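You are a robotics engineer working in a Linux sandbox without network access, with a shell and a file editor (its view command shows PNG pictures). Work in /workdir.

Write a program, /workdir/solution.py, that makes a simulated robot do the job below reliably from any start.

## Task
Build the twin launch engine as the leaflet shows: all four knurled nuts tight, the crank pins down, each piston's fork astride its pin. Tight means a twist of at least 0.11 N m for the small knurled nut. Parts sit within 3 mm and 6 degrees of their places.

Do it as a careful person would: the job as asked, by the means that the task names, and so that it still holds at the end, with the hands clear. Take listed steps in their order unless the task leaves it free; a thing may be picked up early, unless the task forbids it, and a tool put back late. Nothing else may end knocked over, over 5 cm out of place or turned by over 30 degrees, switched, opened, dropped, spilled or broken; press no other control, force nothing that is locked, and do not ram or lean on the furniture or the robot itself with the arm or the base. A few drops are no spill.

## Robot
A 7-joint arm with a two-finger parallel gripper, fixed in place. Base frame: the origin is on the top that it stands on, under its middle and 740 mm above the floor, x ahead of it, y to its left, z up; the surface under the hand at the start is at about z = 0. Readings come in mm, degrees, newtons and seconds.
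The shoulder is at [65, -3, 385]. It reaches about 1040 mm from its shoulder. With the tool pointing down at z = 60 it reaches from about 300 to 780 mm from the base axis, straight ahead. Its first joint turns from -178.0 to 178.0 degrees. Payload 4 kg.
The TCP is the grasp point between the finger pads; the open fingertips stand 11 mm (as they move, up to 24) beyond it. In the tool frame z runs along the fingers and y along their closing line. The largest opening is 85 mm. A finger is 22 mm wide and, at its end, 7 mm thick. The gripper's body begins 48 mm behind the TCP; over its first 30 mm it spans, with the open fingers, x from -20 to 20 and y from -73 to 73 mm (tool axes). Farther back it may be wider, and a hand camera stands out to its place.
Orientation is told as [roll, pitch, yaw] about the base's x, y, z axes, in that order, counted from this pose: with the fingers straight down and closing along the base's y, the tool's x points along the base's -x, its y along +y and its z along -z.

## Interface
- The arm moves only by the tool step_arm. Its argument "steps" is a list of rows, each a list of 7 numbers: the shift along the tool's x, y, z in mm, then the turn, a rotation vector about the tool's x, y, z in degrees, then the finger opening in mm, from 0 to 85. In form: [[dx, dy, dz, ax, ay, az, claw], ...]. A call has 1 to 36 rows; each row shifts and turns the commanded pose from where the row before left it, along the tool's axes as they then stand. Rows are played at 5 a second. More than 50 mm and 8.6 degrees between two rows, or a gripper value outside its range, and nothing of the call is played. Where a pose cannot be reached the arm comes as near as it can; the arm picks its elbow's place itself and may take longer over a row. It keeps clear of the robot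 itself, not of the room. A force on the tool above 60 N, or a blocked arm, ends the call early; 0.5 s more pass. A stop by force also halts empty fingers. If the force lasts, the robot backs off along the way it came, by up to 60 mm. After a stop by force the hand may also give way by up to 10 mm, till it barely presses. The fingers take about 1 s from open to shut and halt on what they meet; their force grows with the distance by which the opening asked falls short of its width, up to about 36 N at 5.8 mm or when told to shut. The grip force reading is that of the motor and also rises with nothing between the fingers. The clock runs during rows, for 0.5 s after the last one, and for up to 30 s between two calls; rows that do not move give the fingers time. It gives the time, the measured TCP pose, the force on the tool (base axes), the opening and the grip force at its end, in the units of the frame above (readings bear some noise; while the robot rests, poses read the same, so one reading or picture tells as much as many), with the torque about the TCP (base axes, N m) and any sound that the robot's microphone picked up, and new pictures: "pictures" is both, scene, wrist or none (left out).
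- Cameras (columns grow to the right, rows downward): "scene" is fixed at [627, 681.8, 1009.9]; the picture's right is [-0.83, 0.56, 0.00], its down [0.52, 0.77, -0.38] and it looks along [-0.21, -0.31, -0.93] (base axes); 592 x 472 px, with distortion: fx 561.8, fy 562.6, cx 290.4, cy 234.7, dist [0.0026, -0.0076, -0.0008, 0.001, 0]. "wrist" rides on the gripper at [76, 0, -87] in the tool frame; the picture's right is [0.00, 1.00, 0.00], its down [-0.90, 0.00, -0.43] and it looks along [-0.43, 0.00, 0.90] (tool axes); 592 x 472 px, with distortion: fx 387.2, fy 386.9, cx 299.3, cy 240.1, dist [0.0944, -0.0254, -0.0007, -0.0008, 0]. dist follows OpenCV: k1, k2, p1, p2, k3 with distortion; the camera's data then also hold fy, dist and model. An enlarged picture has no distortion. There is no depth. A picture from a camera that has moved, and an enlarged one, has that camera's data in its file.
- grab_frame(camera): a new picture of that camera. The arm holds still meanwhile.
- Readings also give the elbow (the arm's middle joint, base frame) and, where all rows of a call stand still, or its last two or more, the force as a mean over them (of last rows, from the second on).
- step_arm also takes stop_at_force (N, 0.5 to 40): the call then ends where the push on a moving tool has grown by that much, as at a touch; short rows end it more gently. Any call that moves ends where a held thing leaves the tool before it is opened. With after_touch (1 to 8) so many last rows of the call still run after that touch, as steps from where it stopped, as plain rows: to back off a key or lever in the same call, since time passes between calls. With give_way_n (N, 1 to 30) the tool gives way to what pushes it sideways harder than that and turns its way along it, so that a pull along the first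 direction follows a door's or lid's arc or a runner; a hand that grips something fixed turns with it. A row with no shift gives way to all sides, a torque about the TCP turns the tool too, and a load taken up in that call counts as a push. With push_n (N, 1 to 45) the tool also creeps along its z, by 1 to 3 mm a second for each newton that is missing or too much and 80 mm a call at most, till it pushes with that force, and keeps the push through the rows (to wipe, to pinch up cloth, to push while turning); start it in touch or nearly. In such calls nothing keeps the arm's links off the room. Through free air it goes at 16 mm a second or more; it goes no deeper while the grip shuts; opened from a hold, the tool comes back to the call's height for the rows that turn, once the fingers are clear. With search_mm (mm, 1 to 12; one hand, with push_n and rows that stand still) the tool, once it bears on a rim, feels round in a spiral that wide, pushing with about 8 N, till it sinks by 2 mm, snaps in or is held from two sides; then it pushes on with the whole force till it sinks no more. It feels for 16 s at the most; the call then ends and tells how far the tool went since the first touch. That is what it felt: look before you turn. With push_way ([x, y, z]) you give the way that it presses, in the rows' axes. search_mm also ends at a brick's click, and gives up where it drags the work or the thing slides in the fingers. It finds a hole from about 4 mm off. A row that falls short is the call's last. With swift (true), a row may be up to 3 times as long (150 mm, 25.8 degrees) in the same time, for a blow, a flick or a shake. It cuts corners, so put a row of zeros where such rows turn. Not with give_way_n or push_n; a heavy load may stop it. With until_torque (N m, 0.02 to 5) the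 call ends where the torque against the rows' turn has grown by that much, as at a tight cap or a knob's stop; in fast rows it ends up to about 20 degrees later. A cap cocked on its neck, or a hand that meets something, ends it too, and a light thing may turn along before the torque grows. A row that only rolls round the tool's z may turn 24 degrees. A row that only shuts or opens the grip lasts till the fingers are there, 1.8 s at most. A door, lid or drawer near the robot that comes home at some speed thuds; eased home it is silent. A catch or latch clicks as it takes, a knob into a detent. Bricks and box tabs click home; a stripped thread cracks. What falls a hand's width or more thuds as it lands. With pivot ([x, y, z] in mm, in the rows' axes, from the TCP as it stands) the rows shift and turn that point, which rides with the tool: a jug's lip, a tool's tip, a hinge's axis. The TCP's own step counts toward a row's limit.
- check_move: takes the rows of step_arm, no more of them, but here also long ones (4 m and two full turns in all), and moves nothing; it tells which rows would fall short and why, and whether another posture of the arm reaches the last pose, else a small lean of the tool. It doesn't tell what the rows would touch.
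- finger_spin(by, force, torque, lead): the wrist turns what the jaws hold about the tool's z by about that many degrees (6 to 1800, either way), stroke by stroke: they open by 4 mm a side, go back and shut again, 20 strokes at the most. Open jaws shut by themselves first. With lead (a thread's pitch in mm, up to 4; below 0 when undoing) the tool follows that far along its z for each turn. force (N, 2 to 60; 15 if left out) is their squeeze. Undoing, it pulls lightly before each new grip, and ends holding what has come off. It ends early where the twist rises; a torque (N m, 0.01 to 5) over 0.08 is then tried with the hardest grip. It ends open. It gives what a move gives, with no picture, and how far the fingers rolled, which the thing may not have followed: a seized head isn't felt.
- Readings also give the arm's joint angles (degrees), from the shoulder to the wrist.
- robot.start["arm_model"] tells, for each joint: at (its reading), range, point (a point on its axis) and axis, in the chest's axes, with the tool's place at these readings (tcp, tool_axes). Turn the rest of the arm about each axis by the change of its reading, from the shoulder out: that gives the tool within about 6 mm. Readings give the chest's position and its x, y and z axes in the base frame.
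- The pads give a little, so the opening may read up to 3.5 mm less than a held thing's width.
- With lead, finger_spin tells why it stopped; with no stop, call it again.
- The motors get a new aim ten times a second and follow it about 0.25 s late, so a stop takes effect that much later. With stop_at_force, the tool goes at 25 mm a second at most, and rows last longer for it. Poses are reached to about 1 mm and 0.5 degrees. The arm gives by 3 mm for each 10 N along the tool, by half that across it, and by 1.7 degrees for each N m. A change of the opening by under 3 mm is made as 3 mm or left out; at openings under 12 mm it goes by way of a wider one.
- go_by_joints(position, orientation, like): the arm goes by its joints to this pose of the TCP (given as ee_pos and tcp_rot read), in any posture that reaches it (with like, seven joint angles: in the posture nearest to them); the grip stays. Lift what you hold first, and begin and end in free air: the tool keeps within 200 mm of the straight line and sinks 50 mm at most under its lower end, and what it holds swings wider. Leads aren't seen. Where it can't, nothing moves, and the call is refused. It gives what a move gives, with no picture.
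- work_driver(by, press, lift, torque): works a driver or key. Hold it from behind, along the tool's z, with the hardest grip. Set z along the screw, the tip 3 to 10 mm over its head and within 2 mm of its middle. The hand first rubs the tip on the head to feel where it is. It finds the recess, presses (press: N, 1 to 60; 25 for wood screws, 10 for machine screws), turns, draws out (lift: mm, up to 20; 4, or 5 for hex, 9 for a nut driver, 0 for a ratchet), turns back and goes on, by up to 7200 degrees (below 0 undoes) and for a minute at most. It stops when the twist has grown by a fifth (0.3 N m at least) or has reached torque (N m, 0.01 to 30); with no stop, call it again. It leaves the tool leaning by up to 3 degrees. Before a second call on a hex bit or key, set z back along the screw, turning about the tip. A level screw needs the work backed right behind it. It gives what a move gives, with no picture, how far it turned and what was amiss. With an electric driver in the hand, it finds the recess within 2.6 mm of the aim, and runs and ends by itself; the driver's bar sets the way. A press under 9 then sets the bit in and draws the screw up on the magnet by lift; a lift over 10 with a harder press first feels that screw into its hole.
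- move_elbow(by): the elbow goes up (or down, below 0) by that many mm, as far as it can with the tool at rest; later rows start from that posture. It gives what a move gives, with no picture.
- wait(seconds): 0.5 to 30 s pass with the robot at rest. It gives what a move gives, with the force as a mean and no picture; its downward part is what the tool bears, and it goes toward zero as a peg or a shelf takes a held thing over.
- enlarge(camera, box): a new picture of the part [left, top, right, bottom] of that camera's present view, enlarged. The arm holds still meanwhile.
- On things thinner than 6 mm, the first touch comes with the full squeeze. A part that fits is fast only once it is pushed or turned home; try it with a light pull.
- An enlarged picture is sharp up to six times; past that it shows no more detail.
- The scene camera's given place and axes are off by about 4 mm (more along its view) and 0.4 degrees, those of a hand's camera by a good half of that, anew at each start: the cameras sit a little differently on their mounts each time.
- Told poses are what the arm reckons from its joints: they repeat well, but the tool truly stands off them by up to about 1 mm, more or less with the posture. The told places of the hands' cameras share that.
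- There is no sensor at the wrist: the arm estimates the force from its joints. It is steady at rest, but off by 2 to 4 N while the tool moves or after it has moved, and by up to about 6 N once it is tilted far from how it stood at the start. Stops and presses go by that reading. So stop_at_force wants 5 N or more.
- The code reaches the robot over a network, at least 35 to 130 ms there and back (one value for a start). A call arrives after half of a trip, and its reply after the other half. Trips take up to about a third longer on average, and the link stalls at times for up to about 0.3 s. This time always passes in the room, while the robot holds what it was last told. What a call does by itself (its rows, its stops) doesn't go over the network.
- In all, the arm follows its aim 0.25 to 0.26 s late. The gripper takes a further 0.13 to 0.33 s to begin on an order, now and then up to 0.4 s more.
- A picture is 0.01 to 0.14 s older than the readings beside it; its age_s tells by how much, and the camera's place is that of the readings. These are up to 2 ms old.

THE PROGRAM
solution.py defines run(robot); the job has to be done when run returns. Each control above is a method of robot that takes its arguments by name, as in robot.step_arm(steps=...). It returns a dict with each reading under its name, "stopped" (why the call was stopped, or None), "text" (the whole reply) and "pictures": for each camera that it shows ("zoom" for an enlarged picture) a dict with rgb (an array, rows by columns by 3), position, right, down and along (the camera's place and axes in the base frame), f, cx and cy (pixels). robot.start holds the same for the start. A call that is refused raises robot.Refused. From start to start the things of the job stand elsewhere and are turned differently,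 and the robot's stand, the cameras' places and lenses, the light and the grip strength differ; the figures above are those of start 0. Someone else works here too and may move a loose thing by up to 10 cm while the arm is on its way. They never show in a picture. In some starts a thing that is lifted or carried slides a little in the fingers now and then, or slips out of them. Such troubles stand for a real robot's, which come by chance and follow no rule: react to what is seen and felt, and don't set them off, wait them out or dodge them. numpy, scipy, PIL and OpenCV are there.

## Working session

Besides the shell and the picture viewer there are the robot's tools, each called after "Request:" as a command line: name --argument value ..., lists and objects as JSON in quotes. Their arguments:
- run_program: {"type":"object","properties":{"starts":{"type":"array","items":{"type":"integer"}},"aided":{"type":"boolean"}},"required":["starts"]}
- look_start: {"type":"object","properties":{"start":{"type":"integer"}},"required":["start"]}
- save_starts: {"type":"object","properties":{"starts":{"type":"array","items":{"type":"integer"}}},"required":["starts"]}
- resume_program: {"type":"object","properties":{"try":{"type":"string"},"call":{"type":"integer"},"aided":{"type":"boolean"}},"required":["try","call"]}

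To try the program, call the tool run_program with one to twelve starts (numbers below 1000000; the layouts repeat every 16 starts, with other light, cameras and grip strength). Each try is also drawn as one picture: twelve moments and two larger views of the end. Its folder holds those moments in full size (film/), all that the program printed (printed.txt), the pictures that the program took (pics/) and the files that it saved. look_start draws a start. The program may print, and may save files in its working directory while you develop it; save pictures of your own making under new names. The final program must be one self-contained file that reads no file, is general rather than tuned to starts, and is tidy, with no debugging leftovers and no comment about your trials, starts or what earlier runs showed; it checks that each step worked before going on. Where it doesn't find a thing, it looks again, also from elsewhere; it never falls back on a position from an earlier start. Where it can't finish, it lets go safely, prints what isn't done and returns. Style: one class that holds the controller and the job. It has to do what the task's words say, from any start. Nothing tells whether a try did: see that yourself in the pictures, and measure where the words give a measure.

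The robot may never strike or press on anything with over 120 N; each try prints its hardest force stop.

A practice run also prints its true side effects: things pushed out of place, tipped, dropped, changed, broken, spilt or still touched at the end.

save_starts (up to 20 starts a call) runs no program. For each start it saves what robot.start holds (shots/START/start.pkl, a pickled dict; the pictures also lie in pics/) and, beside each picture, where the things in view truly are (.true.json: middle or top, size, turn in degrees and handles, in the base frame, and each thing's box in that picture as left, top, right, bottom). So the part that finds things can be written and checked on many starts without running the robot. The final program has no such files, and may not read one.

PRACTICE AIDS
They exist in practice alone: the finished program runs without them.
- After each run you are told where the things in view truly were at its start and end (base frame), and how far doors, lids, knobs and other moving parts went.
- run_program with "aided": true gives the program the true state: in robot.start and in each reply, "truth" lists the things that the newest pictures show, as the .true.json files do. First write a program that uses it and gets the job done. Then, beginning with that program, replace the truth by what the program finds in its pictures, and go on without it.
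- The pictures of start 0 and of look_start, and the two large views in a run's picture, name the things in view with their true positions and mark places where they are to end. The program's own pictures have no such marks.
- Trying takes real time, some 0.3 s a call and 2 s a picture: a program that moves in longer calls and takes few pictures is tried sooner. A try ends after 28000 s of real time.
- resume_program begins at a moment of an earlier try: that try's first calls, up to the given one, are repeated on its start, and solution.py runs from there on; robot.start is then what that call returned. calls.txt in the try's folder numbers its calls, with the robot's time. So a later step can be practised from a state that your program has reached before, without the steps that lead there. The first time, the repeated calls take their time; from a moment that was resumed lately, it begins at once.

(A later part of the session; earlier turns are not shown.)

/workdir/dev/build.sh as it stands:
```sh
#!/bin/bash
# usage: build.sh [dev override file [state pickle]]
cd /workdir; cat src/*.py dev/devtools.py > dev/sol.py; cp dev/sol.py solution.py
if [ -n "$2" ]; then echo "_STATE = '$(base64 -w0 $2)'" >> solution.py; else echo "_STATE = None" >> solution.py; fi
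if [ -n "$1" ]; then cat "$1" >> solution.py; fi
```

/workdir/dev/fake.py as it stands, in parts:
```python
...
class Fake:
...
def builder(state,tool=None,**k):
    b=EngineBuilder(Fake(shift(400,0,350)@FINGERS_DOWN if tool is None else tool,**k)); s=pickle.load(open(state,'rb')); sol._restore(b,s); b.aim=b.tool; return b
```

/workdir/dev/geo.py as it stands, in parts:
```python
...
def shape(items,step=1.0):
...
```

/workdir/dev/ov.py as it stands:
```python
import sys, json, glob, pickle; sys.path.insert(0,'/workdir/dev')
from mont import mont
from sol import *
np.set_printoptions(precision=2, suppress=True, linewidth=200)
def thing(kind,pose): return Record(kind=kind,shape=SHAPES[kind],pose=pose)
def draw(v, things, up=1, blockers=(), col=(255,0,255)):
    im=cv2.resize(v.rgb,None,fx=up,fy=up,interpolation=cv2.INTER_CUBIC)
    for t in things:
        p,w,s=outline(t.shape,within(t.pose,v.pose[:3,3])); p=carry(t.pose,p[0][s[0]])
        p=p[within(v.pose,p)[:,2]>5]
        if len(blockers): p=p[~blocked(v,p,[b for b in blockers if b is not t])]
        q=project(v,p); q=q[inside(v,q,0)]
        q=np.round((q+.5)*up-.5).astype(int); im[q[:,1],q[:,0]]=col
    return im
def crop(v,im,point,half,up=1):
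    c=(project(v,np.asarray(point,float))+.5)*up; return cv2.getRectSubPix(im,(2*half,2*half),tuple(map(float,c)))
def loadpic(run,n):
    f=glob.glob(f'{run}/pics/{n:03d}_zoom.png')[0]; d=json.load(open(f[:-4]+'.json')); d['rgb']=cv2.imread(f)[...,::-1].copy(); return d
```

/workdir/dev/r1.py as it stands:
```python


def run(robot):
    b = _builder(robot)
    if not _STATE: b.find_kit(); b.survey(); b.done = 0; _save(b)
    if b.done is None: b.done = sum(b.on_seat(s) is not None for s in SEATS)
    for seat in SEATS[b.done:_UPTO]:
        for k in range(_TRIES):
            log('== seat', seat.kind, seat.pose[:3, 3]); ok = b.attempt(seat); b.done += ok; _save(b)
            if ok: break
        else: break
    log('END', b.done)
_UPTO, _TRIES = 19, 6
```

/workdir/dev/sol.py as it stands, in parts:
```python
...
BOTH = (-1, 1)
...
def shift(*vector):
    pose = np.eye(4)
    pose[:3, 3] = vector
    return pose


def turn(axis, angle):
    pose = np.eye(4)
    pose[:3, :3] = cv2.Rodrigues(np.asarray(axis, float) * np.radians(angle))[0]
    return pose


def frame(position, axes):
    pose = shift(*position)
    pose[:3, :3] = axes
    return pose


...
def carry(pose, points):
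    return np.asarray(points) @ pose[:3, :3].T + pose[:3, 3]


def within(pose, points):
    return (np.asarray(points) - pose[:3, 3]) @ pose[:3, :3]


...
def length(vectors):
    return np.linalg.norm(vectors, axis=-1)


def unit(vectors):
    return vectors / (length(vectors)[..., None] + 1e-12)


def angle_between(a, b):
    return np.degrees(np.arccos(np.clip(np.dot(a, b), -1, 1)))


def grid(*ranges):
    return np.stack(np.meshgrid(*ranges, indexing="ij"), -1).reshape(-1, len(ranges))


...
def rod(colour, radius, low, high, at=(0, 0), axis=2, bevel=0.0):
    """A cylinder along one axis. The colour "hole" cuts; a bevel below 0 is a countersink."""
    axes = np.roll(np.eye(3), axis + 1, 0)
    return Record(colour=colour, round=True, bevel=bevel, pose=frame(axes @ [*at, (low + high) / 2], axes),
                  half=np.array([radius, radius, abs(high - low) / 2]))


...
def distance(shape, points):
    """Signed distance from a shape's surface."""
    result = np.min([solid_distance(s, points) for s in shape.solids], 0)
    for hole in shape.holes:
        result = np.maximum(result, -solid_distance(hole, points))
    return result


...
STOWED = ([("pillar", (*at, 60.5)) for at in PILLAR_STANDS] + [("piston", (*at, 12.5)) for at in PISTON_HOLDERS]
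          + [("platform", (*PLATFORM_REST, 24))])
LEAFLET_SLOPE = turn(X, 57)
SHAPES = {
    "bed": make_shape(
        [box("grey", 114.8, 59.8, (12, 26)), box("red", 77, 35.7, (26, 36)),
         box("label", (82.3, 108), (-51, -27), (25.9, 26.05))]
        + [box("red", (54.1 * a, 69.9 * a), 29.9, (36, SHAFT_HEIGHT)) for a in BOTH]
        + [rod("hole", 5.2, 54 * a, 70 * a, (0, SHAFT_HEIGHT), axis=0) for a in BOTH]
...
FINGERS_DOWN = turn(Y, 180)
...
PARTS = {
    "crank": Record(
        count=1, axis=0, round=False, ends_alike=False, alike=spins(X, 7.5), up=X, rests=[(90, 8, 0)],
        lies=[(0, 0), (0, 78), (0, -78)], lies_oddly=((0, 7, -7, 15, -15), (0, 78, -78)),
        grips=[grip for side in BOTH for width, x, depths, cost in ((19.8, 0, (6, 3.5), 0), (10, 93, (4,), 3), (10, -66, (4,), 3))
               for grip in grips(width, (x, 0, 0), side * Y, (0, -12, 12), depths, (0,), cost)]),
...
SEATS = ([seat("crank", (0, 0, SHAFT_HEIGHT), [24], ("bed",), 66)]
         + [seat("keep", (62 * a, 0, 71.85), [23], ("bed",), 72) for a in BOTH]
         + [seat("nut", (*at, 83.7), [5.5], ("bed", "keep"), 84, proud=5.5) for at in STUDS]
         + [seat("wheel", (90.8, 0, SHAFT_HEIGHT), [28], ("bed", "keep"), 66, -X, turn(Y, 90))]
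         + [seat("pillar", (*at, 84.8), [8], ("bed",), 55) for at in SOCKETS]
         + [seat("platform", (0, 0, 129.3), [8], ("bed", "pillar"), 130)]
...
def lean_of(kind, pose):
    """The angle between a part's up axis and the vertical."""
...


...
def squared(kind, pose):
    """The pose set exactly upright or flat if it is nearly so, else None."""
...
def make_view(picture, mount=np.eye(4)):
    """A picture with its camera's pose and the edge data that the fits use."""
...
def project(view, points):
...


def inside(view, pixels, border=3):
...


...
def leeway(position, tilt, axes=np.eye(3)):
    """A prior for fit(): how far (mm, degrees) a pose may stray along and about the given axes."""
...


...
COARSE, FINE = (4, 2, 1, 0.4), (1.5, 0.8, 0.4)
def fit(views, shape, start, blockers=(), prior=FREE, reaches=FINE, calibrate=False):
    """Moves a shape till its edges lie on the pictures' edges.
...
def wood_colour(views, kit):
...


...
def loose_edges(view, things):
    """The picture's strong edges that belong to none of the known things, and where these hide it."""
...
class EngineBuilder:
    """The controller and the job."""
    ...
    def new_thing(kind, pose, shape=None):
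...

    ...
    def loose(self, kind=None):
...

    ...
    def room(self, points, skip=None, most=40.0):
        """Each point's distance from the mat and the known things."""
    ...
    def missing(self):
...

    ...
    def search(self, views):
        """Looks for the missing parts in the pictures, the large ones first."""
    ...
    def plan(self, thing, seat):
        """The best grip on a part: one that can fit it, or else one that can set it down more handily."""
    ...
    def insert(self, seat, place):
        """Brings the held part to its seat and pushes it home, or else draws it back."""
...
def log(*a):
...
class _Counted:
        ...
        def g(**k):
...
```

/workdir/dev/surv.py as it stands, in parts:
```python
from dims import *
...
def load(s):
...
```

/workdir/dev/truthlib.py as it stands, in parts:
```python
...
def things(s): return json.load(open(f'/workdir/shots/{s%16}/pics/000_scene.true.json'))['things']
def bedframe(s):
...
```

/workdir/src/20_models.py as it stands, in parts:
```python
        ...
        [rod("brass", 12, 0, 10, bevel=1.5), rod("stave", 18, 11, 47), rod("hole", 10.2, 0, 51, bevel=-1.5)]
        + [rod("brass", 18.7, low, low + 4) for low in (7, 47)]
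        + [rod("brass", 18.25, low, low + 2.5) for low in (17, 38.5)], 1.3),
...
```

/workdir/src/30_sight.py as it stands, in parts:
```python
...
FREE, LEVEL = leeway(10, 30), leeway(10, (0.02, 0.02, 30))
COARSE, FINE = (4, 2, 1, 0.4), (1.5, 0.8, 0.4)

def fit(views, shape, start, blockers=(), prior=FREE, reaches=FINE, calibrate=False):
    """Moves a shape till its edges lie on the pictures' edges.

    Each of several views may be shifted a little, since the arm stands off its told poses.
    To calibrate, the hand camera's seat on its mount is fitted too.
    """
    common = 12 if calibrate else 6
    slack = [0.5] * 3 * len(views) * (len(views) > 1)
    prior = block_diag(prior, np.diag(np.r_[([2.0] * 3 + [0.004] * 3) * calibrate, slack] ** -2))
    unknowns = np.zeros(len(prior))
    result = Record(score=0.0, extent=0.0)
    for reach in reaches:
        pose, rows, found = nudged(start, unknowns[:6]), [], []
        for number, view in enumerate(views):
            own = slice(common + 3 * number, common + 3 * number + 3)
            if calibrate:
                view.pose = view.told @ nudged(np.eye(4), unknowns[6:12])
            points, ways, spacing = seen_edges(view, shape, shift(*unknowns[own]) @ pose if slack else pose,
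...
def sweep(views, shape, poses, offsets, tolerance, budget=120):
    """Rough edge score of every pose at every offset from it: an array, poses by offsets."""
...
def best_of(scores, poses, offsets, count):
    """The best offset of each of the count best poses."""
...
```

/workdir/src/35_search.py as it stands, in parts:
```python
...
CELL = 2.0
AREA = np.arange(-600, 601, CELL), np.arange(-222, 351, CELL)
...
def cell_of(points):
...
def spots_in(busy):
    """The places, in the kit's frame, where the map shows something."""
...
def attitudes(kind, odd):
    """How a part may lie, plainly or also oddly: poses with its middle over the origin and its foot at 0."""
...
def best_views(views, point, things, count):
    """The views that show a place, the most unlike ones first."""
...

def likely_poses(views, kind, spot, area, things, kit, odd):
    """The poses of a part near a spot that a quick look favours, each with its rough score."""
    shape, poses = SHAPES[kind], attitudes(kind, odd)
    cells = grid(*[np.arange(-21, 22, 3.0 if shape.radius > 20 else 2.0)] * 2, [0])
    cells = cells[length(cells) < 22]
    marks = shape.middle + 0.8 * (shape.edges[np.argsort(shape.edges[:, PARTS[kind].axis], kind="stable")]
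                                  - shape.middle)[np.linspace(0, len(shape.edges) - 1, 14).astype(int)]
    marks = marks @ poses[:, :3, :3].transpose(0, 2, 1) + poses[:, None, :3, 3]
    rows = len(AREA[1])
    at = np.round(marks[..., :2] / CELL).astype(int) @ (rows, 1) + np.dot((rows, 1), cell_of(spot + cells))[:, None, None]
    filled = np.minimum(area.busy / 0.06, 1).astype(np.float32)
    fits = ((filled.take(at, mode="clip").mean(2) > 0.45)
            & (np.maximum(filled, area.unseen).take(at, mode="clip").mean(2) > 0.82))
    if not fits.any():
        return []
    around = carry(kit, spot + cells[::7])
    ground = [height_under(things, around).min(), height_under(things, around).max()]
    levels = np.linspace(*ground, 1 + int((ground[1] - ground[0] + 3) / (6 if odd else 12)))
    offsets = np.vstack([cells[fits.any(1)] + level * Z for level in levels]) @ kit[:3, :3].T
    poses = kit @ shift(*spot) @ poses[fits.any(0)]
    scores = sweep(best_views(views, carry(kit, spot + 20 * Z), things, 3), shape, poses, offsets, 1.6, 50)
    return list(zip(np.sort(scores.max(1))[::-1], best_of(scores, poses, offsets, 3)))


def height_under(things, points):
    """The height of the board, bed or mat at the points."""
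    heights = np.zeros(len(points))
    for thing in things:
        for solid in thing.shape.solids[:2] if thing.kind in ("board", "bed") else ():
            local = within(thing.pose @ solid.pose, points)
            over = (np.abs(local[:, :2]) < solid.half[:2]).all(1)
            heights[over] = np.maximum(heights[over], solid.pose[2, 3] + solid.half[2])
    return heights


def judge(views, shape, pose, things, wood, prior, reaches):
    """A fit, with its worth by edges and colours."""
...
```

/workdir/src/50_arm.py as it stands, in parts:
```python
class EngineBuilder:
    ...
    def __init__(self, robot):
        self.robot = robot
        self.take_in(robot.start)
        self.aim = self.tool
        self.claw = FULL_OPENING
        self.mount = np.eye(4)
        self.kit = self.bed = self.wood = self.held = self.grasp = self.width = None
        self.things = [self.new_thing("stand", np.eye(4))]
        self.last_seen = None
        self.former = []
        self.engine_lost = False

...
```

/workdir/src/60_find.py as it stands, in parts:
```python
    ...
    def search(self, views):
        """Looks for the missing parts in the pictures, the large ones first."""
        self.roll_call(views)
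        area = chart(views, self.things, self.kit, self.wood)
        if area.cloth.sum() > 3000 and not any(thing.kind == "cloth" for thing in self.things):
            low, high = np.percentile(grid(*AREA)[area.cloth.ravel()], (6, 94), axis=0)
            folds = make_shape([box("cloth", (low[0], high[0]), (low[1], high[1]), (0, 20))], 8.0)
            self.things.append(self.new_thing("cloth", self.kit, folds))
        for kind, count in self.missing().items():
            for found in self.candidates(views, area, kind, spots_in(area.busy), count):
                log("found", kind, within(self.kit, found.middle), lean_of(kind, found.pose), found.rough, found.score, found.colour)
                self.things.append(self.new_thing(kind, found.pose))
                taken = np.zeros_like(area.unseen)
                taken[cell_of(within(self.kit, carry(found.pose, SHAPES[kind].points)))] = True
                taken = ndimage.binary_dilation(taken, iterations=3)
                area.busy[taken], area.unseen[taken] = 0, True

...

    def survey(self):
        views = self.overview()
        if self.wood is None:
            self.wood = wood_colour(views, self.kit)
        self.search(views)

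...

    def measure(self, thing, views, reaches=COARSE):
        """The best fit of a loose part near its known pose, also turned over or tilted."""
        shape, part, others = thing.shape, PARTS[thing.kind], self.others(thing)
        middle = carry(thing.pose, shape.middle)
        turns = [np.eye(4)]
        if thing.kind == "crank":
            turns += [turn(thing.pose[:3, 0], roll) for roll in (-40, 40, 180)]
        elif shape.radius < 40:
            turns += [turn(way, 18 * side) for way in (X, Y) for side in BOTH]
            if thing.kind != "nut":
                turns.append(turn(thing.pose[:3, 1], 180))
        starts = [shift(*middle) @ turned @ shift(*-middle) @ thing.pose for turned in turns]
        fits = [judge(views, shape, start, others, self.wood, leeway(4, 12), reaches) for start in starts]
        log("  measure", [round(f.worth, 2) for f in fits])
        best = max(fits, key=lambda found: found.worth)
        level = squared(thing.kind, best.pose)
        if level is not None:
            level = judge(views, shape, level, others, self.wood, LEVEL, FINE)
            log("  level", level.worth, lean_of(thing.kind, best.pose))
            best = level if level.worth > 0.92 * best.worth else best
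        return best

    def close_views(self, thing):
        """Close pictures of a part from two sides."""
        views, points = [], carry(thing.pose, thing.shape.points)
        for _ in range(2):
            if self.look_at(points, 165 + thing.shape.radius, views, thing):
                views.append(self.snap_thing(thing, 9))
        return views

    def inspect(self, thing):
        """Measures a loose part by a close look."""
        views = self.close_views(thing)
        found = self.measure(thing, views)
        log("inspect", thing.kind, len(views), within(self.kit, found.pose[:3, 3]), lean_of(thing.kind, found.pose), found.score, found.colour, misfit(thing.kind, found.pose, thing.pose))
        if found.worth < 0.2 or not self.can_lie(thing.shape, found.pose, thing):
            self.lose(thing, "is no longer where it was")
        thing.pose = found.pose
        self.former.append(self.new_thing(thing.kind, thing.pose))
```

```bash
cd /workdir; dev/build.sh dev/r1.py; cat > dev/t_all.py <<'EOF'
import sys; sys.path.insert(0,'/workdir/dev')
from surv import *
from fake import Fake
import sol
sol.log=lambda *a: None
def offline(s, detect=True):
    b=EngineBuilder(Fake(shift(400,0,350)@FINGERS_DOWN)); d=load(s); b.kit=d.kit; b.mount=d.mount; b.wood=wood_colour(d.far,d.kit)
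    if detect:
        b.things=[b.new_thing(t.kind,t.pose) for t in d.things]; b.bed=b.things[1]; b.search(d.far)
        pickle.dump([(t.kind,t.pose) for t in b.things if t.kind!='cloth'],open(f'/tmp/det{s}.pkl','wb'))
    else:
        b.things=[b.new_thing(k,p) for k,p in pickle.load(open(f'/tmp/det{s}.pkl','rb'))]; b.bed=b.things[1]
    return b,d
if __name__=='__main__':
  for s in map(int,sys.argv[2:]):
    t0=time.time(); b,d=offline(s, sys.argv[1]=='det'); out='L%d %.0fs missing %s: '%(s,time.time()-t0,b.missing())
    for seat in SEATS:
        if not b.loose(seat.kind): continue
        t=min(b.loose(seat.kind),key=lambda t:length(t.pose[:3,3]-b.kit[:3,3])); t0=time.time()
        lv=squared(t.kind,t.pose)
        if lv is not None: t.pose=lv
        p=b.plan(t,seat)
        if p is None or not p.direct or p.cost>5 or time.time()-t0>8:
            out+='%s%s l%.0f %s (%.0fs) | '%(seat.kind,within(b.kit,t.pose[:3,3]).round().astype(int).tolist(),lean_of(t.kind,t.pose),p and '%.1f%s w%.0f+%.0f t%.0f'%(p.cost,'' if p.direct else ' PARK',p.width,p.opening-p.width,angle_between(p.tool[:3,2],-Z)),time.time()-t0)
        t.pose=b.kit@seat.pose; t.seat=seat
    print(out,flush=True)
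EOF
export OMP_NUM_THREADS=1 OPENBLAS_NUM_THREADS=1; (python3 dev/t_all.py det 0 1 2 3 4 5 6 > /tmp/a.txt 2>&1 &) ; python3 dev/t_all.py det 7 8 9 11 12 14 15 > /tmp/b.txt 2>&1; sleep 20; cat /tmp/a.txt /tmp/b.txt
```

```text
L0 17s missing {}: crank[-47, -141, 22] l90 5.5 w10+12 t3 (2s) | nut[-377, 43, 6] l90 8.8 PARK w17+12 t15 (3s) | 
L1 25s missing {}: cylinder[375, -116, 49] l171 10.5 PARK w37+12 t38 (1s) | 
L2 35s missing {}: keep[-174, -8, 17] l0 5.6 w58+12 t15 (3s) | keep[-254, -19, 17] l15 6.9 w58+7 t45 (3s) | nut[-384, -32, 5] l15 None (7s) | cylinder[231, -165, 65] l180 9.9 PARK w37+12 t45 (2s) | head[345, -96, 31] l169 9.7 PARK w38+12 t19 (2s) | 
L3 19s missing {}: 
L4 20s missing {}: keep[-337, -117, 18] l0 6.0 w58+12 t30 (0s) | keep[-392, 11, 10] l90 8.9 PARK w58+12 t30 (1s) | nut[-244, -117, 17] l0 None (6s) | nut[-288, -205, 6] l0 9.9 w17+4 t45 (1s) | 
L5 14s missing {}: keep[-361, -86, 20] l0 6.0 w16+12 t30 (1s) | nut[-313, -203, 6] l0 None (1s) | nut[-364, -199, 7] l0 None (1s) | cylinder[194, 138, 20] l90 7.1 w37+12 t0 (1s) | 
L6 13s missing {}: 
L7 34s missing {}: head[353, -136, 33] l180 10.5 PARK w38+12 t0 (2s) | 
L8 14s missing {}: 
L9 27s missing {}: nut[-176, -6, 18] l0 4.7 w17+12 t0 (12s) | cylinder[394, -40, 20] l90 5.0 w37+12 t0 (1s) | 
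L11 37s missing {}: crank[36, -75, 23] l90 6.0 w10+12 t13 (2s) | keep[-380, -124, 15] l13 6.3 w58+12 t36 (1s) | nut[-399, 37, 6] l23 5.4 w17+7 t22 (3s) | head[-368, -109, 28] l90 9.3 PARK w38+12 t30 (1s) | 
L12 25s missing {}: nut[-382, -24, 8] l9 3.5 w17+12 t9 (8s) | nut[-337, -201, 9] l90 9.0 PARK w17+12 t16 (4s) | wheel[156, 176, 11] l0 3.5 PARK w72+12 t30 (14s) | 
L14 34s missing {}: crank[58, -165, 23] l90 5.2 w10+12 t12 (1s) | 
L15 31s missing {'cylinder': 1}: crank[29, -78, 23] l90 5.8 w10+12 t3 (2s) | 
```

```bash
cd /workdir; cat > dev/ortho.py <<'EOF'
import sys; sys.path.insert(0,'/workdir/dev')
from t_all import *
def ortho(views, kit, things, k=1.25):
    xs, ys = np.arange(-480, 480, 1/k), np.arange(230, -240, -1/k)
    P = carry(kit, grid(xs, ys, [20])); best = np.full(len(P), -1e9); out = np.zeros((len(P), 3), np.uint8)
    for v in views:
        px = project(v, P); ok = inside(v, px, 1); w = unit(v.pose[:3,3]-P)[:,2]
        cover = loose_edges(v, [])[1]; q = np.clip(px.round().astype(int), 0, v.size-1); w = w - cover[q[:,1], q[:,0]]
        use = ok & (w > best); best[use] = w[use]; out[use] = v.rgb[q[use,1], q[use,0]]
    im = np.ascontiguousarray(out.reshape(len(xs), len(ys), 3).transpose(1,0,2))
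    for t in things:
        if t.kind in PARTS and t.kind not in ('pillar','piston','platform'):
            m = within(kit, carry(t.pose, t.shape.middle)); c = (int((m[0]+480)*k), int((230-m[1])*k))
            cv2.circle(im, c, int(min(t.shape.radius,30)*k+4), (255,0,255), 1); cv2.putText(im, '%s%.0f'%(t.kind[:3], lean_of(t.kind,t.pose)), (c[0]-15,c[1]-int(min(t.shape.radius,30)*k+6)), 0, .4, (0,0,255), 1)
    return im
if __name__=='__main__':
    ims=[]
    for s in map(int,sys.argv[1:]):
        b,d=offline(s,False); ims.append(ortho(d.far,b.kit,b.things)); cv2.putText(ims[-1],str(s),(5,25),0,.9,(255,255,0),2)
    cv2.imwrite('/tmp/o.png',np.vstack(ims)[...,::-1])
EOF
python3 dev/ortho.py 0 2
```

```text
(no output)
```

View /tmp/o.png

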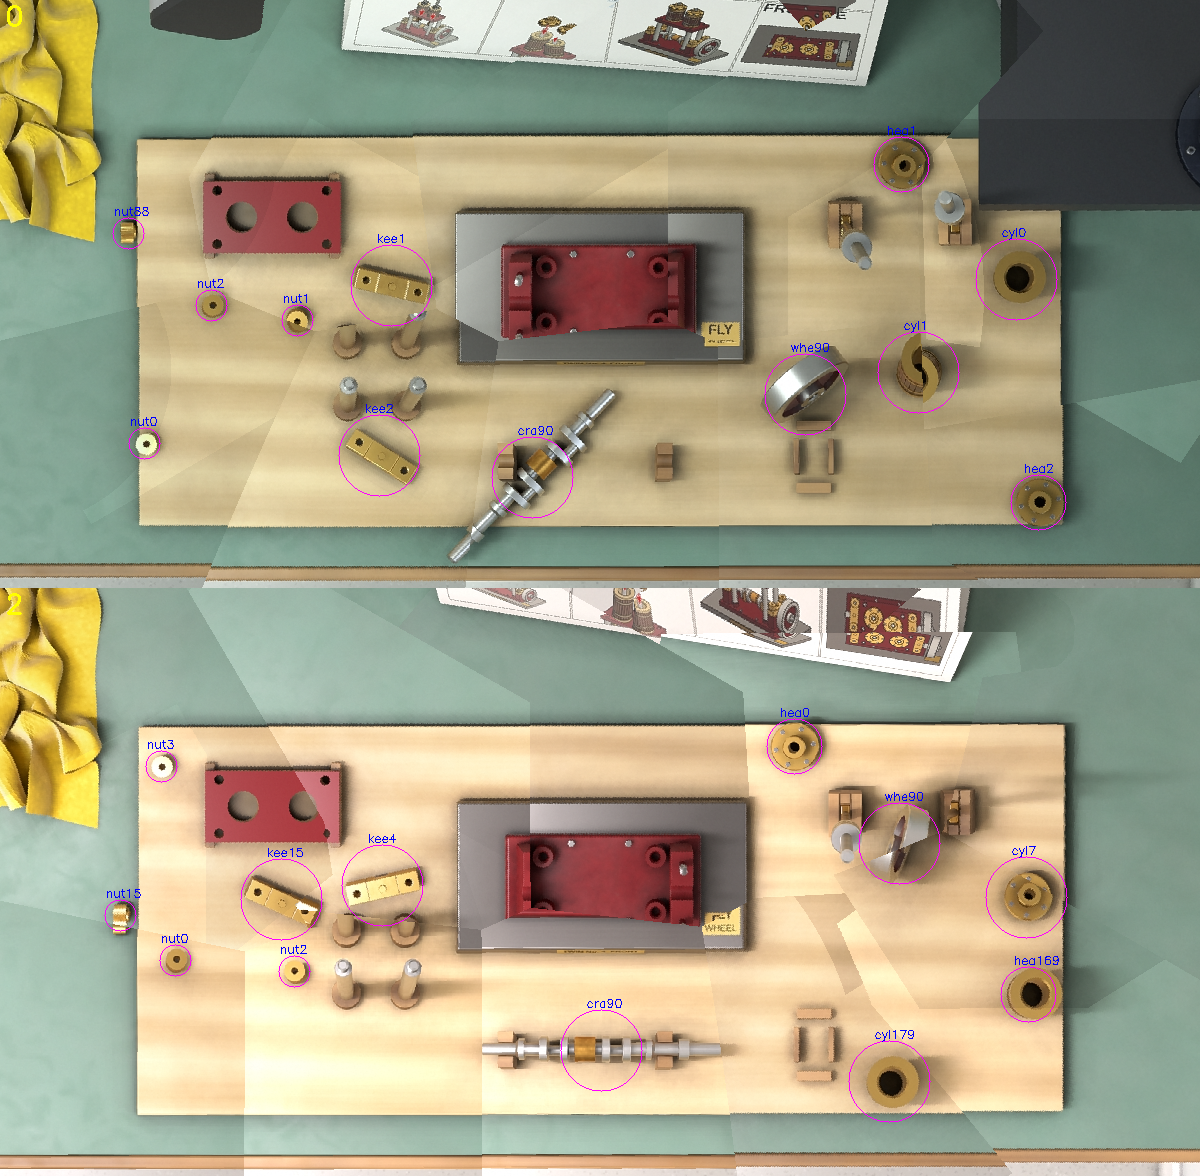

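```bash
cd /workdir; cat > /tmp/v.py <<'EOF'
import sys; sys.path.insert(0,'/workdir/dev')
from t_all import *
J=sol.judge
for s in map(int,sys.argv[1:]):
    b=EngineBuilder(Fake(shift(400,0,350)@FINGERS_DOWN)); d=load(s); b.kit=d.kit; b.mount=d.mount; b.wood=wood_colour(d.far,d.kit)
    b.things=[b.new_thing(t.kind,t.pose) for t in d.things]; b.bed=b.things[1]
    p,R=bedframe(s); print('L',s,[(t['name'][-8:],within(frame(p,R),np.array(t['centre'],float)).round().astype(int).tolist(),t['tilt']) for t in things(s) if 'lagged' in t['name'] or 'head' in t['name']])
    def j(views,shape,pose,th,*a):
        f=J(views,shape,pose,th,*a); k=[k for k in SHAPES if SHAPES[k] is shape][0]
        if k in('cylinder','head') and f.worth>.17:
            r=b.room(carry(f.pose,shape.points[::2]),None,8.)
            print(' ',k,within(b.kit,carry(f.pose,shape.middle)).round().astype(int).tolist(),'l%.0f s%.2f c%.2f e%.0f'%(lean_of(k,f.pose),f.score,f.colour,f.extent),'room %.1f %.1f'%(r.min(),np.percentile(r,10)))
        return f
    sol.judge=j; b.search(d.far)
EOF
python3 /tmp/v.py 2 15
```

```text
L 2 [('cylinder', [231, -166, 38], 0), ('and head', [155, 103, 23], 0), ('cylinder', [343, -96, 38], 0), ('and head', [341, -18, 23], 0)]
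  cylinder [232, -165, 42] l0 s0.51 c0.83 e1787 room 4.3 8.0
  cylinder [343, -95, 46] l0 s0.47 c0.69 e2709 room 8.0 8.0
  cylinder [343, -95, 46] l0 s0.47 c0.68 e2707 room 8.0 8.0
  cylinder [232, -165, 42] l0 s0.52 c0.83 e1789 room 4.3 8.0
  cylinder [342, -17, 24] l10 s0.24 c0.54 e2115 room -5.9 -3.8
  cylinder [344, -17, 16] l9 s0.26 c0.56 e1665 room -11.2 -5.9
  cylinder [155, 104, 22] l4 s0.23 c0.52 e1809 room -5.9 -4.3
  cylinder [342, -18, 33] l7 s0.25 c0.54 e2531 room -5.1 0.7
  cylinder [342, -15, 31] l12 s0.24 c0.55 e2623 room -6.0 -1.9
  cylinder [156, 104, 33] l6 s0.21 c0.55 e2298 room -5.4 0.5
  cylinder [156, 104, 26] l8 s0.24 c0.61 e1829 room -6.0 -2.5
  cylinder [232, -165, 42] l0 s0.51 c0.83 e1787 room 4.3 8.0
  cylinder [231, -165, 40] l179 s0.36 c0.88 e1974 room 1.9 2.1
  cylinder [343, -95, 48] l180 s0.40 c0.73 e2956 room 8.0 8.0
  cylinder [343, -95, 46] l0 s0.47 c0.69 e2709 room 8.0 8.0
  cylinder [343, -17, 15] l168 s0.29 c0.50 e1858 room -13.8 -9.2
  cylinder [341, -19, 32] l167 s0.25 c0.53 e2195 room -6.0 -4.2
  cylinder [340, -19, 43] l169 s0.22 c0.54 e2571 room 2.4 6.9
  cylinder [341, -19, 41] l171 s0.23 c0.53 e2674 room 0.6 4.5
  cylinder [155, 104, 22] l4 s0.23 c0.52 e1809 room -5.9 -4.3
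  cylinder [156, 103, 28] l10 s0.23 c0.55 e2322 room -6.0 -3.0
  cylinder [156, 104, 33] l6 s0.21 c0.55 e2298 room -5.4 0.5
  cylinder [157, 105, 39] l9 s0.22 c0.52 e2453 room -0.2 5.5
  cylinder [159, 99, 32] l27 s0.21 c0.55 e2195 room -5.9 -0.1
  head [156, 103, 26] l0 s0.49 c0.86 e1727 room 3.0 4.2
  head [156, 103, 26] l0 s0.49 c0.86 e1727 room 3.0 4.2
  head [343, -96, 1] l13 s0.33 c0.88 e360 room -10.9 -8.2
  head [343, -95, 27] l4 s0.28 c0.87 e1629 room 4.2 5.4
  head [348, -93, 41] l13 s0.18 c0.89 e1817 room 8.0 8.0
  head [156, 103, 26] l0 s0.49 c0.86 e1727 room 3.0 4.2
  head [156, 103, 23] l175 s0.44 c0.85 e1768 room -0.4 0.9
  head [342, -98, 21] l159 s0.26 c0.86 e1604 room -3.4 0.7
  head [342, -97, 20] l159 s0.27 c0.86 e1603 room -4.7 -0.4
  head [343, -95, 21] l169 s0.27 c0.87 e1594 room -2.8 -0.4
  head [340, -97, 14] l145 s0.29 c0.84 e1382 room -6.0 -4.8
  head [210, 49, 25] l92 s0.27 c0.26 e1186 room -5.9 -2.5
  head [348, -93, 20] l28 s0.20 c0.90 e1674 room -4.9 -2.0
  head [210, 49, 25] l92 s0.27 c0.26 e1186 room -5.9 -2.5
  head [362, -16, 22] l101 s0.26 c0.31 e891 room -6.0 -3.7
  head [359, -20, 21] l108 s0.26 c0.39 e920 room -6.0 -3.6
L 15 [('cylinder', [245, -164, 38], 0), ('and head', [205, 3, 23], 0), ('cylinder', [364, -43, 38], 0), ('and head', [287, -21, 23], 0)]
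  cylinder [244, -163, 42] l0 s0.49 c0.69 e2858 room 4.3 8.0
  cylinder [244, -163, 42] l0 s0.49 c0.69 e2858 room 4.3 8.0
  cylinder [362, -43, 42] l1 s0.44 c0.58 e2843 room 4.3 8.0
  cylinder [362, -43, 42] l1 s0.43 c0.59 e2849 room 4.3 8.0
  cylinder [362, -43, 42] l1 s0.43 c0.59 e2849 room 4.0 8.0
  cylinder [287, -21, 35] l4 s0.21 c0.49 e2782 room -3.7 1.8
  cylinder [287, -21, 34] l4 s0.21 c0.49 e2776 room -3.9 1.5
  cylinder [204, 2, 36] l6 s0.22 c0.54 e2536 room -2.5 3.2
  cylinder [205, 3, 34] l3 s0.21 c0.54 e2469 room -3.6 1.7
  cylinder [244, -163, 42] l0 s0.49 c0.69 e2858 room 4.3 8.0
  cylinder [244, -163, 42] l0 s0.49 c0.69 e2858 room 4.3 8.0
  cylinder [362, -43, 42] l1 s0.44 c0.58 e2843 room 4.3 8.0
  cylinder [362, -43, 42] l1 s0.43 c0.59 e2849 room 4.3 8.0
  cylinder [203, 6, 37] l16 s0.23 c0.55 e2329 room -2.3 3.9
  cylinder [284, -24, 36] l17 s0.21 c0.45 e2772 room -3.5 2.8
  cylinder [287, -24, 35] l20 s0.19 c0.44 e2492 room -4.1 2.5
  cylinder [203, 6, 38] l16 s0.22 c0.55 e2382 room -1.9 4.3
  cylinder [203, -2, 36] l162 s0.19 c0.53 e2665 room -6.0 -0.3
  cylinder [203, 0, 34] l24 s0.21 c0.49 e2551 room -5.6 1.3
  cylinder [286, -19, 37] l170 s0.18 c0.49 e2851 room -3.4 0.7
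  head [286, -21, 24] l1 s0.46 c0.90 e1771 room 1.0 2.2
  head [286, -21, 24] l1 s0.46 c0.90 e1771 room 1.0 2.2
  head [244, -164, 22] l3 s0.29 c0.82 e1811 room -1.4 -0.3
  head [245, -163, 27] l12 s0.27 c0.85 e1801 room 2.7 5.3
  head [363, -43, 29] l13 s0.24 c0.83 e1774 room 4.7 7.6
  head [363, -43, 29] l13 s0.24 c0.83 e1774 room 4.7 7.6
  head [286, -21, 24] l1 s0.46 c0.90 e1771 room 1.0 2.2
  head [286, -21, 24] l1 s0.46 c0.90 e1771 room 1.0 2.2
  head [244, -164, 23] l19 s0.28 c0.84 e1793 room -1.9 1.3
  head [244, -164, 23] l19 s0.28 c0.84 e1793 room -1.9 1.3
  head [361, -44, 19] l154 s0.26 c0.81 e1795 room -6.0 -1.0
  head [361, -44, 19] l154 s0.26 c0.81 e1795 room -6.0 -1.0
  head [-586, -231, 21] l85 s0.36 c0.03 e168 room 2.0 7.0
```

```bash
cd /workdir; python3 -c "
import json
seen=set()
for s in (3,6):
  for e in json.load(open(f'shots/{s}/pics/000_scene.true.json'))['things']:
    if e['name'] not in seen and e['tilt']==0: seen.add(e['name']); print(e['name'],e['size'],e['foot_top_z'])
"; cat dev/dims.py; ls runs/031_start1/pics/*_zoom.png | sed 's/.*\///; s/_zoom.png//' | tr '\n' ' '
```

```text
bright twin crank [186.0, 20.0, 27.0] [17.0, 44.0]
brass bearing keep [16.0, 58.0, 12.0] [12.0, 24.0]
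turned pillar [12.0, 12.0, 95.0] [13.0, 108.0]
maroon cylinder platform [108.0, 56.0, 10.0] [19.0, 29.0]
lagged cylinder [37.0, 37.0, 51.0] [12.0, 63.0]
fork-ended piston [20.0, 20.0, 149.0] [12.0, 161.0]
brass gland head [38.0, 38.0, 21.0] [12.0, 33.0]
small knurled nut [17.0, 17.0, 12.0] [12.0, 24.0]
from ov import *
def dimfit(views, build, names, start, pose, blockers=(), reaches=(4,3,2,2,1.5,1,1,0.7,0.5,0.4), step=1.0, free_pose=False, prior=0.02):
    """build(dict)->list of solids. Fits the named sizes via the SDF's change at edge points."""
    val=dict(start); poses = pose if isinstance(pose,list) else [pose]
    if not isinstance(pose,list): views=[views]
    for reach in reaches:
        items=build(val); shape=make_shape(items,step)
        n=len(names); N=n+6*len(poses); H=np.eye(N)*prior; g=np.zeros(N); sc=ex=0
        if not free_pose: H[n:,n:]+=np.eye(N-n)*1e12
        alts=[]
        for nm in names:
            v2=dict(val); v2[nm]+=0.01; alts.append(build(v2))
        for k,(P,vs) in enumerate(zip(poses,views)):
          for v in vs:
            pw,w,sp=seen_edges(v,shape,P,blockers)
            if not len(pw): continue
            p=within(P,pw); m=find_edges(v,pw,w,sp,reach); mm=m.strength/(1+m.offset**2/(2*m.blur**2+(reach*.6)**2)[:,None])**2; ii=np.arange(len(p)),mm.argmax(1); m.offset=m.offset[ii]; m.match=mm[ii]; m.variance=m.blur**2; sp=1
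            d=np.array([np.abs(solid_distance(s,p)) for s in items])
            # owner: solid on whose edge the point lies (prefer holes)
            e=[]
            for s in items:
                l=np.abs(within(s.pose,p))
                gap=np.c_[np.abs(np.hypot(l[:,0],l[:,1])-s.half[0]),np.abs(l[:,2]-s.half[2])] if s.round else np.sort(np.abs(l-s.half),1)[:,:2]
                e.append(np.minimum(gap.sum(1),3))
            own=np.argmin(d*5+np.array(e)*0.1,0)
            J=np.zeros((len(p),N))
            for i,alt in enumerate(alts):
                for j,(s,t) in enumerate(zip(items,alt)):
                    sel=own==j
                    if sel.any():
                        q=carry(t.pose,within(s.pose,p[sel])/s.half*t.half)
                        J[sel,i]=(((q-p[sel])/0.01)@P[:3,:3].T*m.across[sel]).sum(1)
            J[:,n+6*k:n+6*k+6]=np.c_[m.across,np.cross(pw-P[:3,3],m.across)]
            wt=sp*m.extent*m.match/m.variance
            H+=J.T@(J*wt[:,None]); g+=J.T@(wt*m.offset); sc+=sp*m.extent@m.match; ex+=sp*m.extent.sum()
        st=np.linalg.solve(H+np.eye(N)*0.5,g)
        for i,nm in enumerate(names): val[nm]+=st[i]
        poses=[nudged(P,st[n+6*k:n+6*k+6]) for k,P in enumerate(poses)]
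    sd=np.sqrt(np.diag(np.linalg.inv(H)))
    print(' '.join(f'{nm}={val[nm]:.2f}({sd[i]:.2f})' for i,nm in enumerate(names)),'score %.2f'%(sc/ex))
    return val, make_shape(build(val),step), poses
1000 1008 1009 657 664 667 671 676 681 682 685 686 694 695 700 703 707 712 717 718 721 722 730 731 737 740 746 751 756 757 760 761 769 770 775 778 782 787 793 794 797 798 806 807 812 817 822 827 832 833 836 837 847 848 852 855 860 865 870 871 874 875 880 881 891 892 896 899 904 909 914 915 918 919 924 925 933 934 938 942 948 953 958 959 962 963 971 972 977 980 984 989 994 995 999 
```

```bash
cd /workdir; cat > /tmp/v.py <<'EOF'
import sys; sys.path.insert(0,'/workdir/dev')
from fake import *
from dims import dimfit
b=builder('runs/031_start1/state_0713.pkl')
fs=sorted(glob.glob('runs/031_start1/pics/*_zoom.png')); ks=sorted(int(f.split('/')[-1].split('_')[0]) for f in fs)
V=[make_view(loadpic('runs/031_start1',k),b.mount) for k in ks if 760<k<830]; ims=[]; P=[];VS=[]
for t in b.loose('cylinder'):
    vs=[v for v in V if inside(v,project(v,carry(t.pose,t.shape.middle)),200) and v.f>700][:3]
    pose=shift(*t.pose[:2,3],12); f=fit(vs,t.shape,pose,(),leeway((3,3,.001),.001),COARSE); g=fit(vs,t.shape,pose,(),leeway(3,.001),COARSE)
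    print(len(vs),f.score,f.pose[:3,3],g.score,g.pose[:3,3],[ (v.pose[:3,3]-pose[:3,3]).round() for v in vs]); P.append(f.pose); VS.append(vs)
    ims+=[draw(v,[thing('cylinder',f.pose)]) for v in vs[:2]]
cv2.imwrite('/tmp/o.png',np.vstack([np.hstack(ims[:2]),np.hstack(ims[2:])])[...,::-1])
EOF
python3 /tmp/v.py
```

```text
3 0.6022811827780521 [555.2  568.44  12.  ] 0.6042509364969032 [555.17 568.44  14.09] [array([-73.,   0., 215.]), array([ 74.,  -0., 216.]), array([-108.,   -5.,  158.])]
3 0.6261708378853433 [364.34 657.96  12.  ] 0.628325099122629 [364.35 657.94  14.1 ] [array([-37.,  64., 215.]), array([ 38., -65., 215.]), array([ 40., -65., 177.])]
```

View /tmp/o.png

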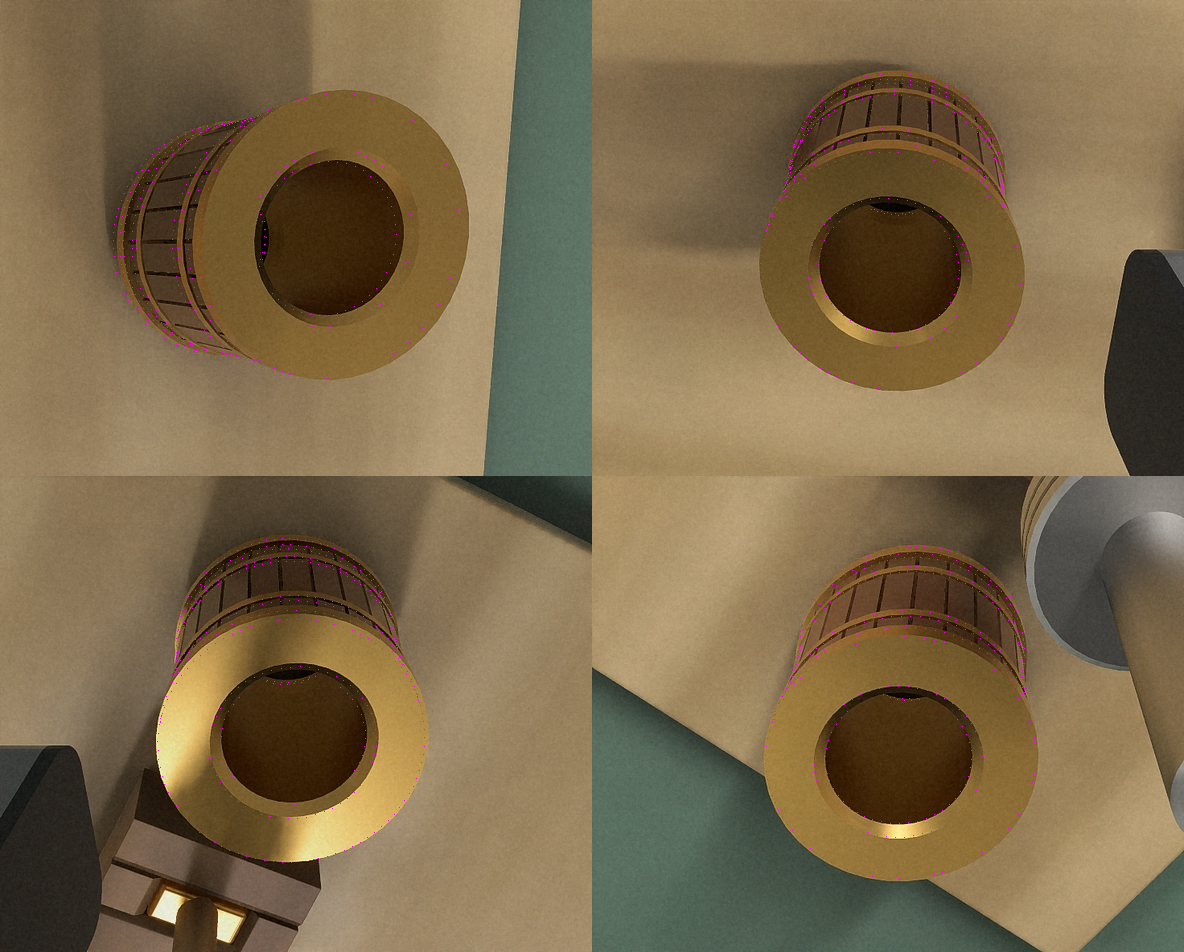

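```bash
cd /workdir; python3 - <<'EOF'
s=open('src/30_sight.py').read()
s=s.replace('''    slack = [0.5] * 3 * len(views) * (len(views) > 1)
    prior = block_diag(prior, np.diag(np.r_[([2.0] * 3 + [0.004] * 3) * calibrate, slack] ** -2))
''','''    slack = [view_slack(view, start[:3, 3], calibrate) for view in views if len(views) > 1]
    prior = block_diag(prior, *[leeway(2, 0.23)] * calibrate, *slack)
''')
s=s.replace('''def fit(views''','''def view_slack(view, point, calibrate):
    """A prior for a view's own shift. It is looser along the view, where a small error of size tells much."""
    way = point - view.pose[:3, 3]
    along = np.outer(unit(way), unit(way))
    return (np.eye(3) - along) / 0.5 ** 2 + along / (0.5 if calibrate else 0.008 * length(way)) ** 2


def fit(views''')
open('src/30_sight.py','w').write(s)

s=open('src/20_models.py').read()
s=s.replace('rod("brass", 18.7, low, low + 4)','rod("brass", 18.8, low, low + 4)')
open('src/20_models.py','w').write(s)

s=open('src/35_search.py').read()
a=s.index('def likely_poses'); b=s.index('def height_under')
s=s[:a]+'''def likely_poses(views, kind, spot, area, things, kit, odd):
    """The poses of a part near a spot that a quick look favours, each with its rough score.

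    With a map of the area, only those are tried that cover what it shows.
    """
    shape, poses = SHAPES[kind], attitudes(kind, odd)
    cells = grid(*[np.arange(-21, 22, 3.0 if shape.radius > 20 else 2.0)] * 2, [0])
    cells = cells[length(cells) < (22 if area else 10)]
    fits = np.ones((len(cells), len(poses)), bool)
    if area:
        marks = shape.edges[np.argsort(shape.edges[:, PARTS[kind].axis], kind="stable")]
        marks = 0.2 * shape.middle + 0.8 * marks[np.linspace(0, len(marks) - 1, 14).astype(int)]
        marks = marks @ poses[:, :3, :3].transpose(0, 2, 1) + poses[:, None, :3, 3]
        strides = len(AREA[1]), 1
        at = np.round(marks[..., :2] / CELL).astype(int) @ strides + np.dot(strides, cell_of(spot + cells))[:, None, None]
        filled = np.minimum(area.busy / 0.06, 1).astype(np.float32)
        fits = ((filled.take(at, mode="clip").mean(2) > 0.45)
                & (np.maximum(filled, area.unseen).take(at, mode="clip").mean(2) > 0.82))
    if not fits.any():
        return []
    ground = height_under(things, carry(kit, spot + grid([-20, 0, 20], [-20, 0, 20], [0])))
    levels = np.linspace(ground.min(), ground.max(), 1 + int((np.ptp(ground) + 3) / (6 if odd else 12)))
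    offsets = np.vstack([cells[fits.any(1)] + level * Z for level in levels]) @ kit[:3, :3].T
    poses = kit @ shift(*spot) @ poses[fits.any(0)]
    scores = sweep(best_views(views, carry(kit, spot + 20 * Z), things, 3), shape, poses, offsets, 1.6, 50)
    return list(zip(np.sort(scores.max(1))[::-1], best_of(scores, poses, offsets, 3 if area else 5)))


'''+s[b:]
open('src/35_search.py','w').write(s)

s=open('src/60_find.py').read()
a=s.index('        for kind, count in self.missing().items():\n            for found in self.candidates'); b=s.index('    def survey')
s=s[:a]+'''        for odd, least in ((False, 0.36), (True, 0.33), (True, 0.2)):
            for kind, count in self.missing().items():
                for found in self.candidates(views, area, kind, odd):
                    if count and found.worth > least and self.can_lie(SHAPES[kind], found.pose):
                        log("found", kind, within(self.kit, found.middle), lean_of(kind, found.pose), found.score, found.colour)
                        self.things.append(self.new_thing(kind, found.pose))
                        taken = np.zeros_like(area.unseen)
                        taken[cell_of(within(self.kit, carry(found.pose, SHAPES[kind].points)))] = True
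                        taken = ndimage.binary_dilation(taken, iterations=3)
                        area.busy[taken], area.unseen[taken], count = 0, True, count - 1

    def can_lie(self, shape, pose, skip=None):
        """Whether a part could rest so: over the table, on something, and in nothing."""
        points = carry(pose, shape.points[::2])
        rooms, middle = self.room(points, skip, 9.0), carry(pose, shape.middle)
        apart = all((distance(other.shape, within(other.pose, points)) < 1).mean() < 0.1 for other in self.loose()
                    if other is not skip and length(other.pose[:3, 3] - middle) < 200)
        return apart and within(self.kit, middle)[1] > AREA[1][0] and rooms.min() < 7 and np.percentile(rooms, 10) > -3

    def candidates(self, views, area, kind, odd):
        """The poses at which the pictures may show a kind of part, the best first."""
        shape, results = SHAPES[kind], []
        known = [thing for thing in self.others(None) if thing.kind != "cloth"]
        guesses = [(0.7, thing.pose) for thing in self.former[-3:] if thing.kind == kind]
        for spot, oddly in itertools.product(spots_in(area.busy), {False, odd}):
            guesses += likely_poses(views, kind, spot, area, known, self.kit, oddly)
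        tried = []
        for rough, pose in sorted(guesses, key=lambda guess: -guess[0]):
            middle = carry(pose, shape.middle)
            if rough > 0.42 and len(tried) < 4 * PARTS[kind].count + 10 and sum(length(middle - m) < 10 for m in tried) < 2 + odd:
                tried.append(middle)
                found = judge(best_views(views, middle, known, 4), shape, pose, known, self.wood,
                              leeway(4, 10), (3, 1.5, 0.8))
                found.middle = carry(found.pose, shape.middle)
                found.worth *= 0.7 ** sum(length(found.middle - place) < 10 for place in self.decoys)
                if found.colour > 0.25:
                    results.append(found)
        return sorted(results, key=lambda result: -result.worth)

'''+s[b:]
a=s.index('    def measure'); b=s.index('    def close_views')
s=s[:a]+'''    def measure(self, thing, views):
        """The best fit of a loose part near its known place, in its known attitude or another one."""
        shape, others = thing.shape, self.others(thing)
        middle = carry(thing.pose, shape.middle)
        turns = [turn(thing.pose[:3, 0], roll) for roll in (-40, 40, 180)] if thing.kind == "crank" else []
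        if shape.radius < 40:
            turns = [turn(thing.pose[:3, 1], 180)] + [turn(way, 18 * side) for way in (X, Y) for side in BOTH]
        starts = [shift(*middle) @ turned @ shift(*-middle) @ thing.pose for turned in [np.eye(4), *turns]]
        fits = [judge(views, shape, start, others, self.wood, leeway(4, 12), COARSE) for start in starts]
        if max(found.worth for found in fits) < 0.47:
            spot = within(self.kit, middle) * (1, 1, 0)
            fits += [judge(views, shape, start, others, self.wood, leeway(4, 12), COARSE) for odd in (False, True)
                     for _, start in likely_poses(views, thing.kind, spot, None, others, self.kit, odd)]
        log("  measure", [round(f.worth, 2) for f in fits])
        best = max(fits, key=lambda found: found.worth)
        level = squared(thing.kind, best.pose)
        if level is not None:
            level = judge(views, shape, level, others, self.wood, LEVEL, FINE)
            best = level if level.worth > 0.92 * best.worth else best
        return best

'''+s[b:]
s=s.replace('''        if found.worth < 0.2 or not self.can_lie(thing.shape, found.pose, thing):
''','''        if found.worth < 0.3 or not self.can_lie(thing.shape, found.pose, thing):
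            self.decoys.append(carry(thing.pose, thing.shape.middle))
''')
open('src/60_find.py','w').write(s)
s=open('src/50_arm.py').read()
s=s.replace("        self.former = []\n","        self.former, self.decoys = [], []\n",1)
open('src/50_arm.py','w').write(s)

s=open('dev/t_all.py').read()
s=s.replace("    for seat in SEATS:\n","""    p,R=bedframe(s); T=[(t['name'],within(frame(p,R),np.array(t['centre'],float))) for t in things(s)]
    NM=dict(crank='crank',keep='keep',wheel='wheel',cylinder='lagged',head='head')
    for t in b.loose():
        if t.kind in NM:
            m=within(b.kit,carry(t.pose,t.shape.middle)); e=min([m-q for n,q in T if NM[t.kind] in n],key=length)
            if length(e)>3: out+='[ERR %s %s] '%(t.kind,e.round())
    for seat in SEATS:
""",1)
open('dev/t_all.py','w').write(s)
EOF
dev/build.sh dev/r1.py; export OMP_NUM_THREADS=1 OPENBLAS_NUM_THREADS=1; python3 dev/t_all.py det 0 1 2 3 4 5 6 > /tmp/a.txt 2>&1 & python3 dev/t_all.py det 7 8 9 11 12 14 15 > /tmp/b.txt 2>&1; wait; cat /tmp/a.txt /tmp/b.txt
```

```text
L0 20s missing {}: crank[-47, -141, 21] l90 5.5 w10+12 t3 (2s) | keep[-176, -135, 17] l0 5.3 w16+12 t15 (2s) | nut[-377, 43, 6] l90 9.9 PARK w17+12 t15 (3s) | 
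L1 20s missing {}: head[379, -114, 2] l17 6.1 w18+12 t30 (5s) | 
L2 40s missing {}: keep[-174, -8, 18] l0 5.2 w58+12 t15 (3s) | keep[-255, -19, 18] l14 5.9 w58+7 t44 (4s) | nut[-385, -35, 7] l90 6.1 w17+12 t45 (4s) | 
L3 22s missing {}: [ERR keep [1. 0. 3.]] 
L4 23s missing {}: keep[-337, -116, 19] l0 5.8 w58+12 t30 (0s) | keep[-392, 11, 11] l90 8.8 PARK w58+12 t30 (1s) | nut[-244, -117, 18] l0 None (6s) | nut[-288, -205, 6] l0 8.9 w17+7 t45 (1s) | 
L5 16s missing {}: [ERR keep [ 0. -0.  4.]] keep[-360, -87, 19] l0 6.3 w16+12 t30 (1s) | nut[-313, -203, 6] l0 None (2s) | nut[-364, -200, 7] l0 None (1s) | cylinder[194, 139, 19] l90 7.4 w37+12 t4 (1s) | 
L6 15s missing {}: cylinder[398, -101, 20] l90 5.3 w37+12 t17 (2s) | 
L7 24s missing {}: nut[-378, -186, 10] l45 6.0 w17+12 t18 (4s) | 
L8 32s missing {}: 
L9 33s missing {}: nut[-176, -6, 18] l0 None (22s) | cylinder[394, -40, 19] l90 5.0 w37+12 t0 (1s) | head[355, -195, 8] l40 5.2 w38+12 t7 (6s) | 
L11 28s missing {}: crank[36, -75, 22] l90 6.1 w10+12 t13 (2s) | keep[-380, -124, 14] l17 8.6 w58+12 t39 (0s) | 
L12 44s missing {}: [ERR wheel [-2.  1.  2.]] [ERR cylinder [-1.  3. -1.]] [ERR keep [1. 2. 3.]] [ERR keep [0. 2. 2.]] [ERR crank [-25.  -5.   0.]] nut[-338, -200, 13] l90 8.7 PARK w17+12 t18 (3s) | wheel[156, 175, 13] l0 11.1 w72+4 t45 (14s) | 
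L14 22s missing {}: crank[58, -165, 22] l90 5.3 w10+12 t12 (1s) | nut[-177, -128, 18] l0 2.7 w17+12 t0 (9s) | 
L15 19s missing {}: crank[29, -78, 22] l90 5.8 w10+12 t3 (2s) | nut[-233, -94, 17] l0 3.2 w17+12 t15 (9s) | 
```

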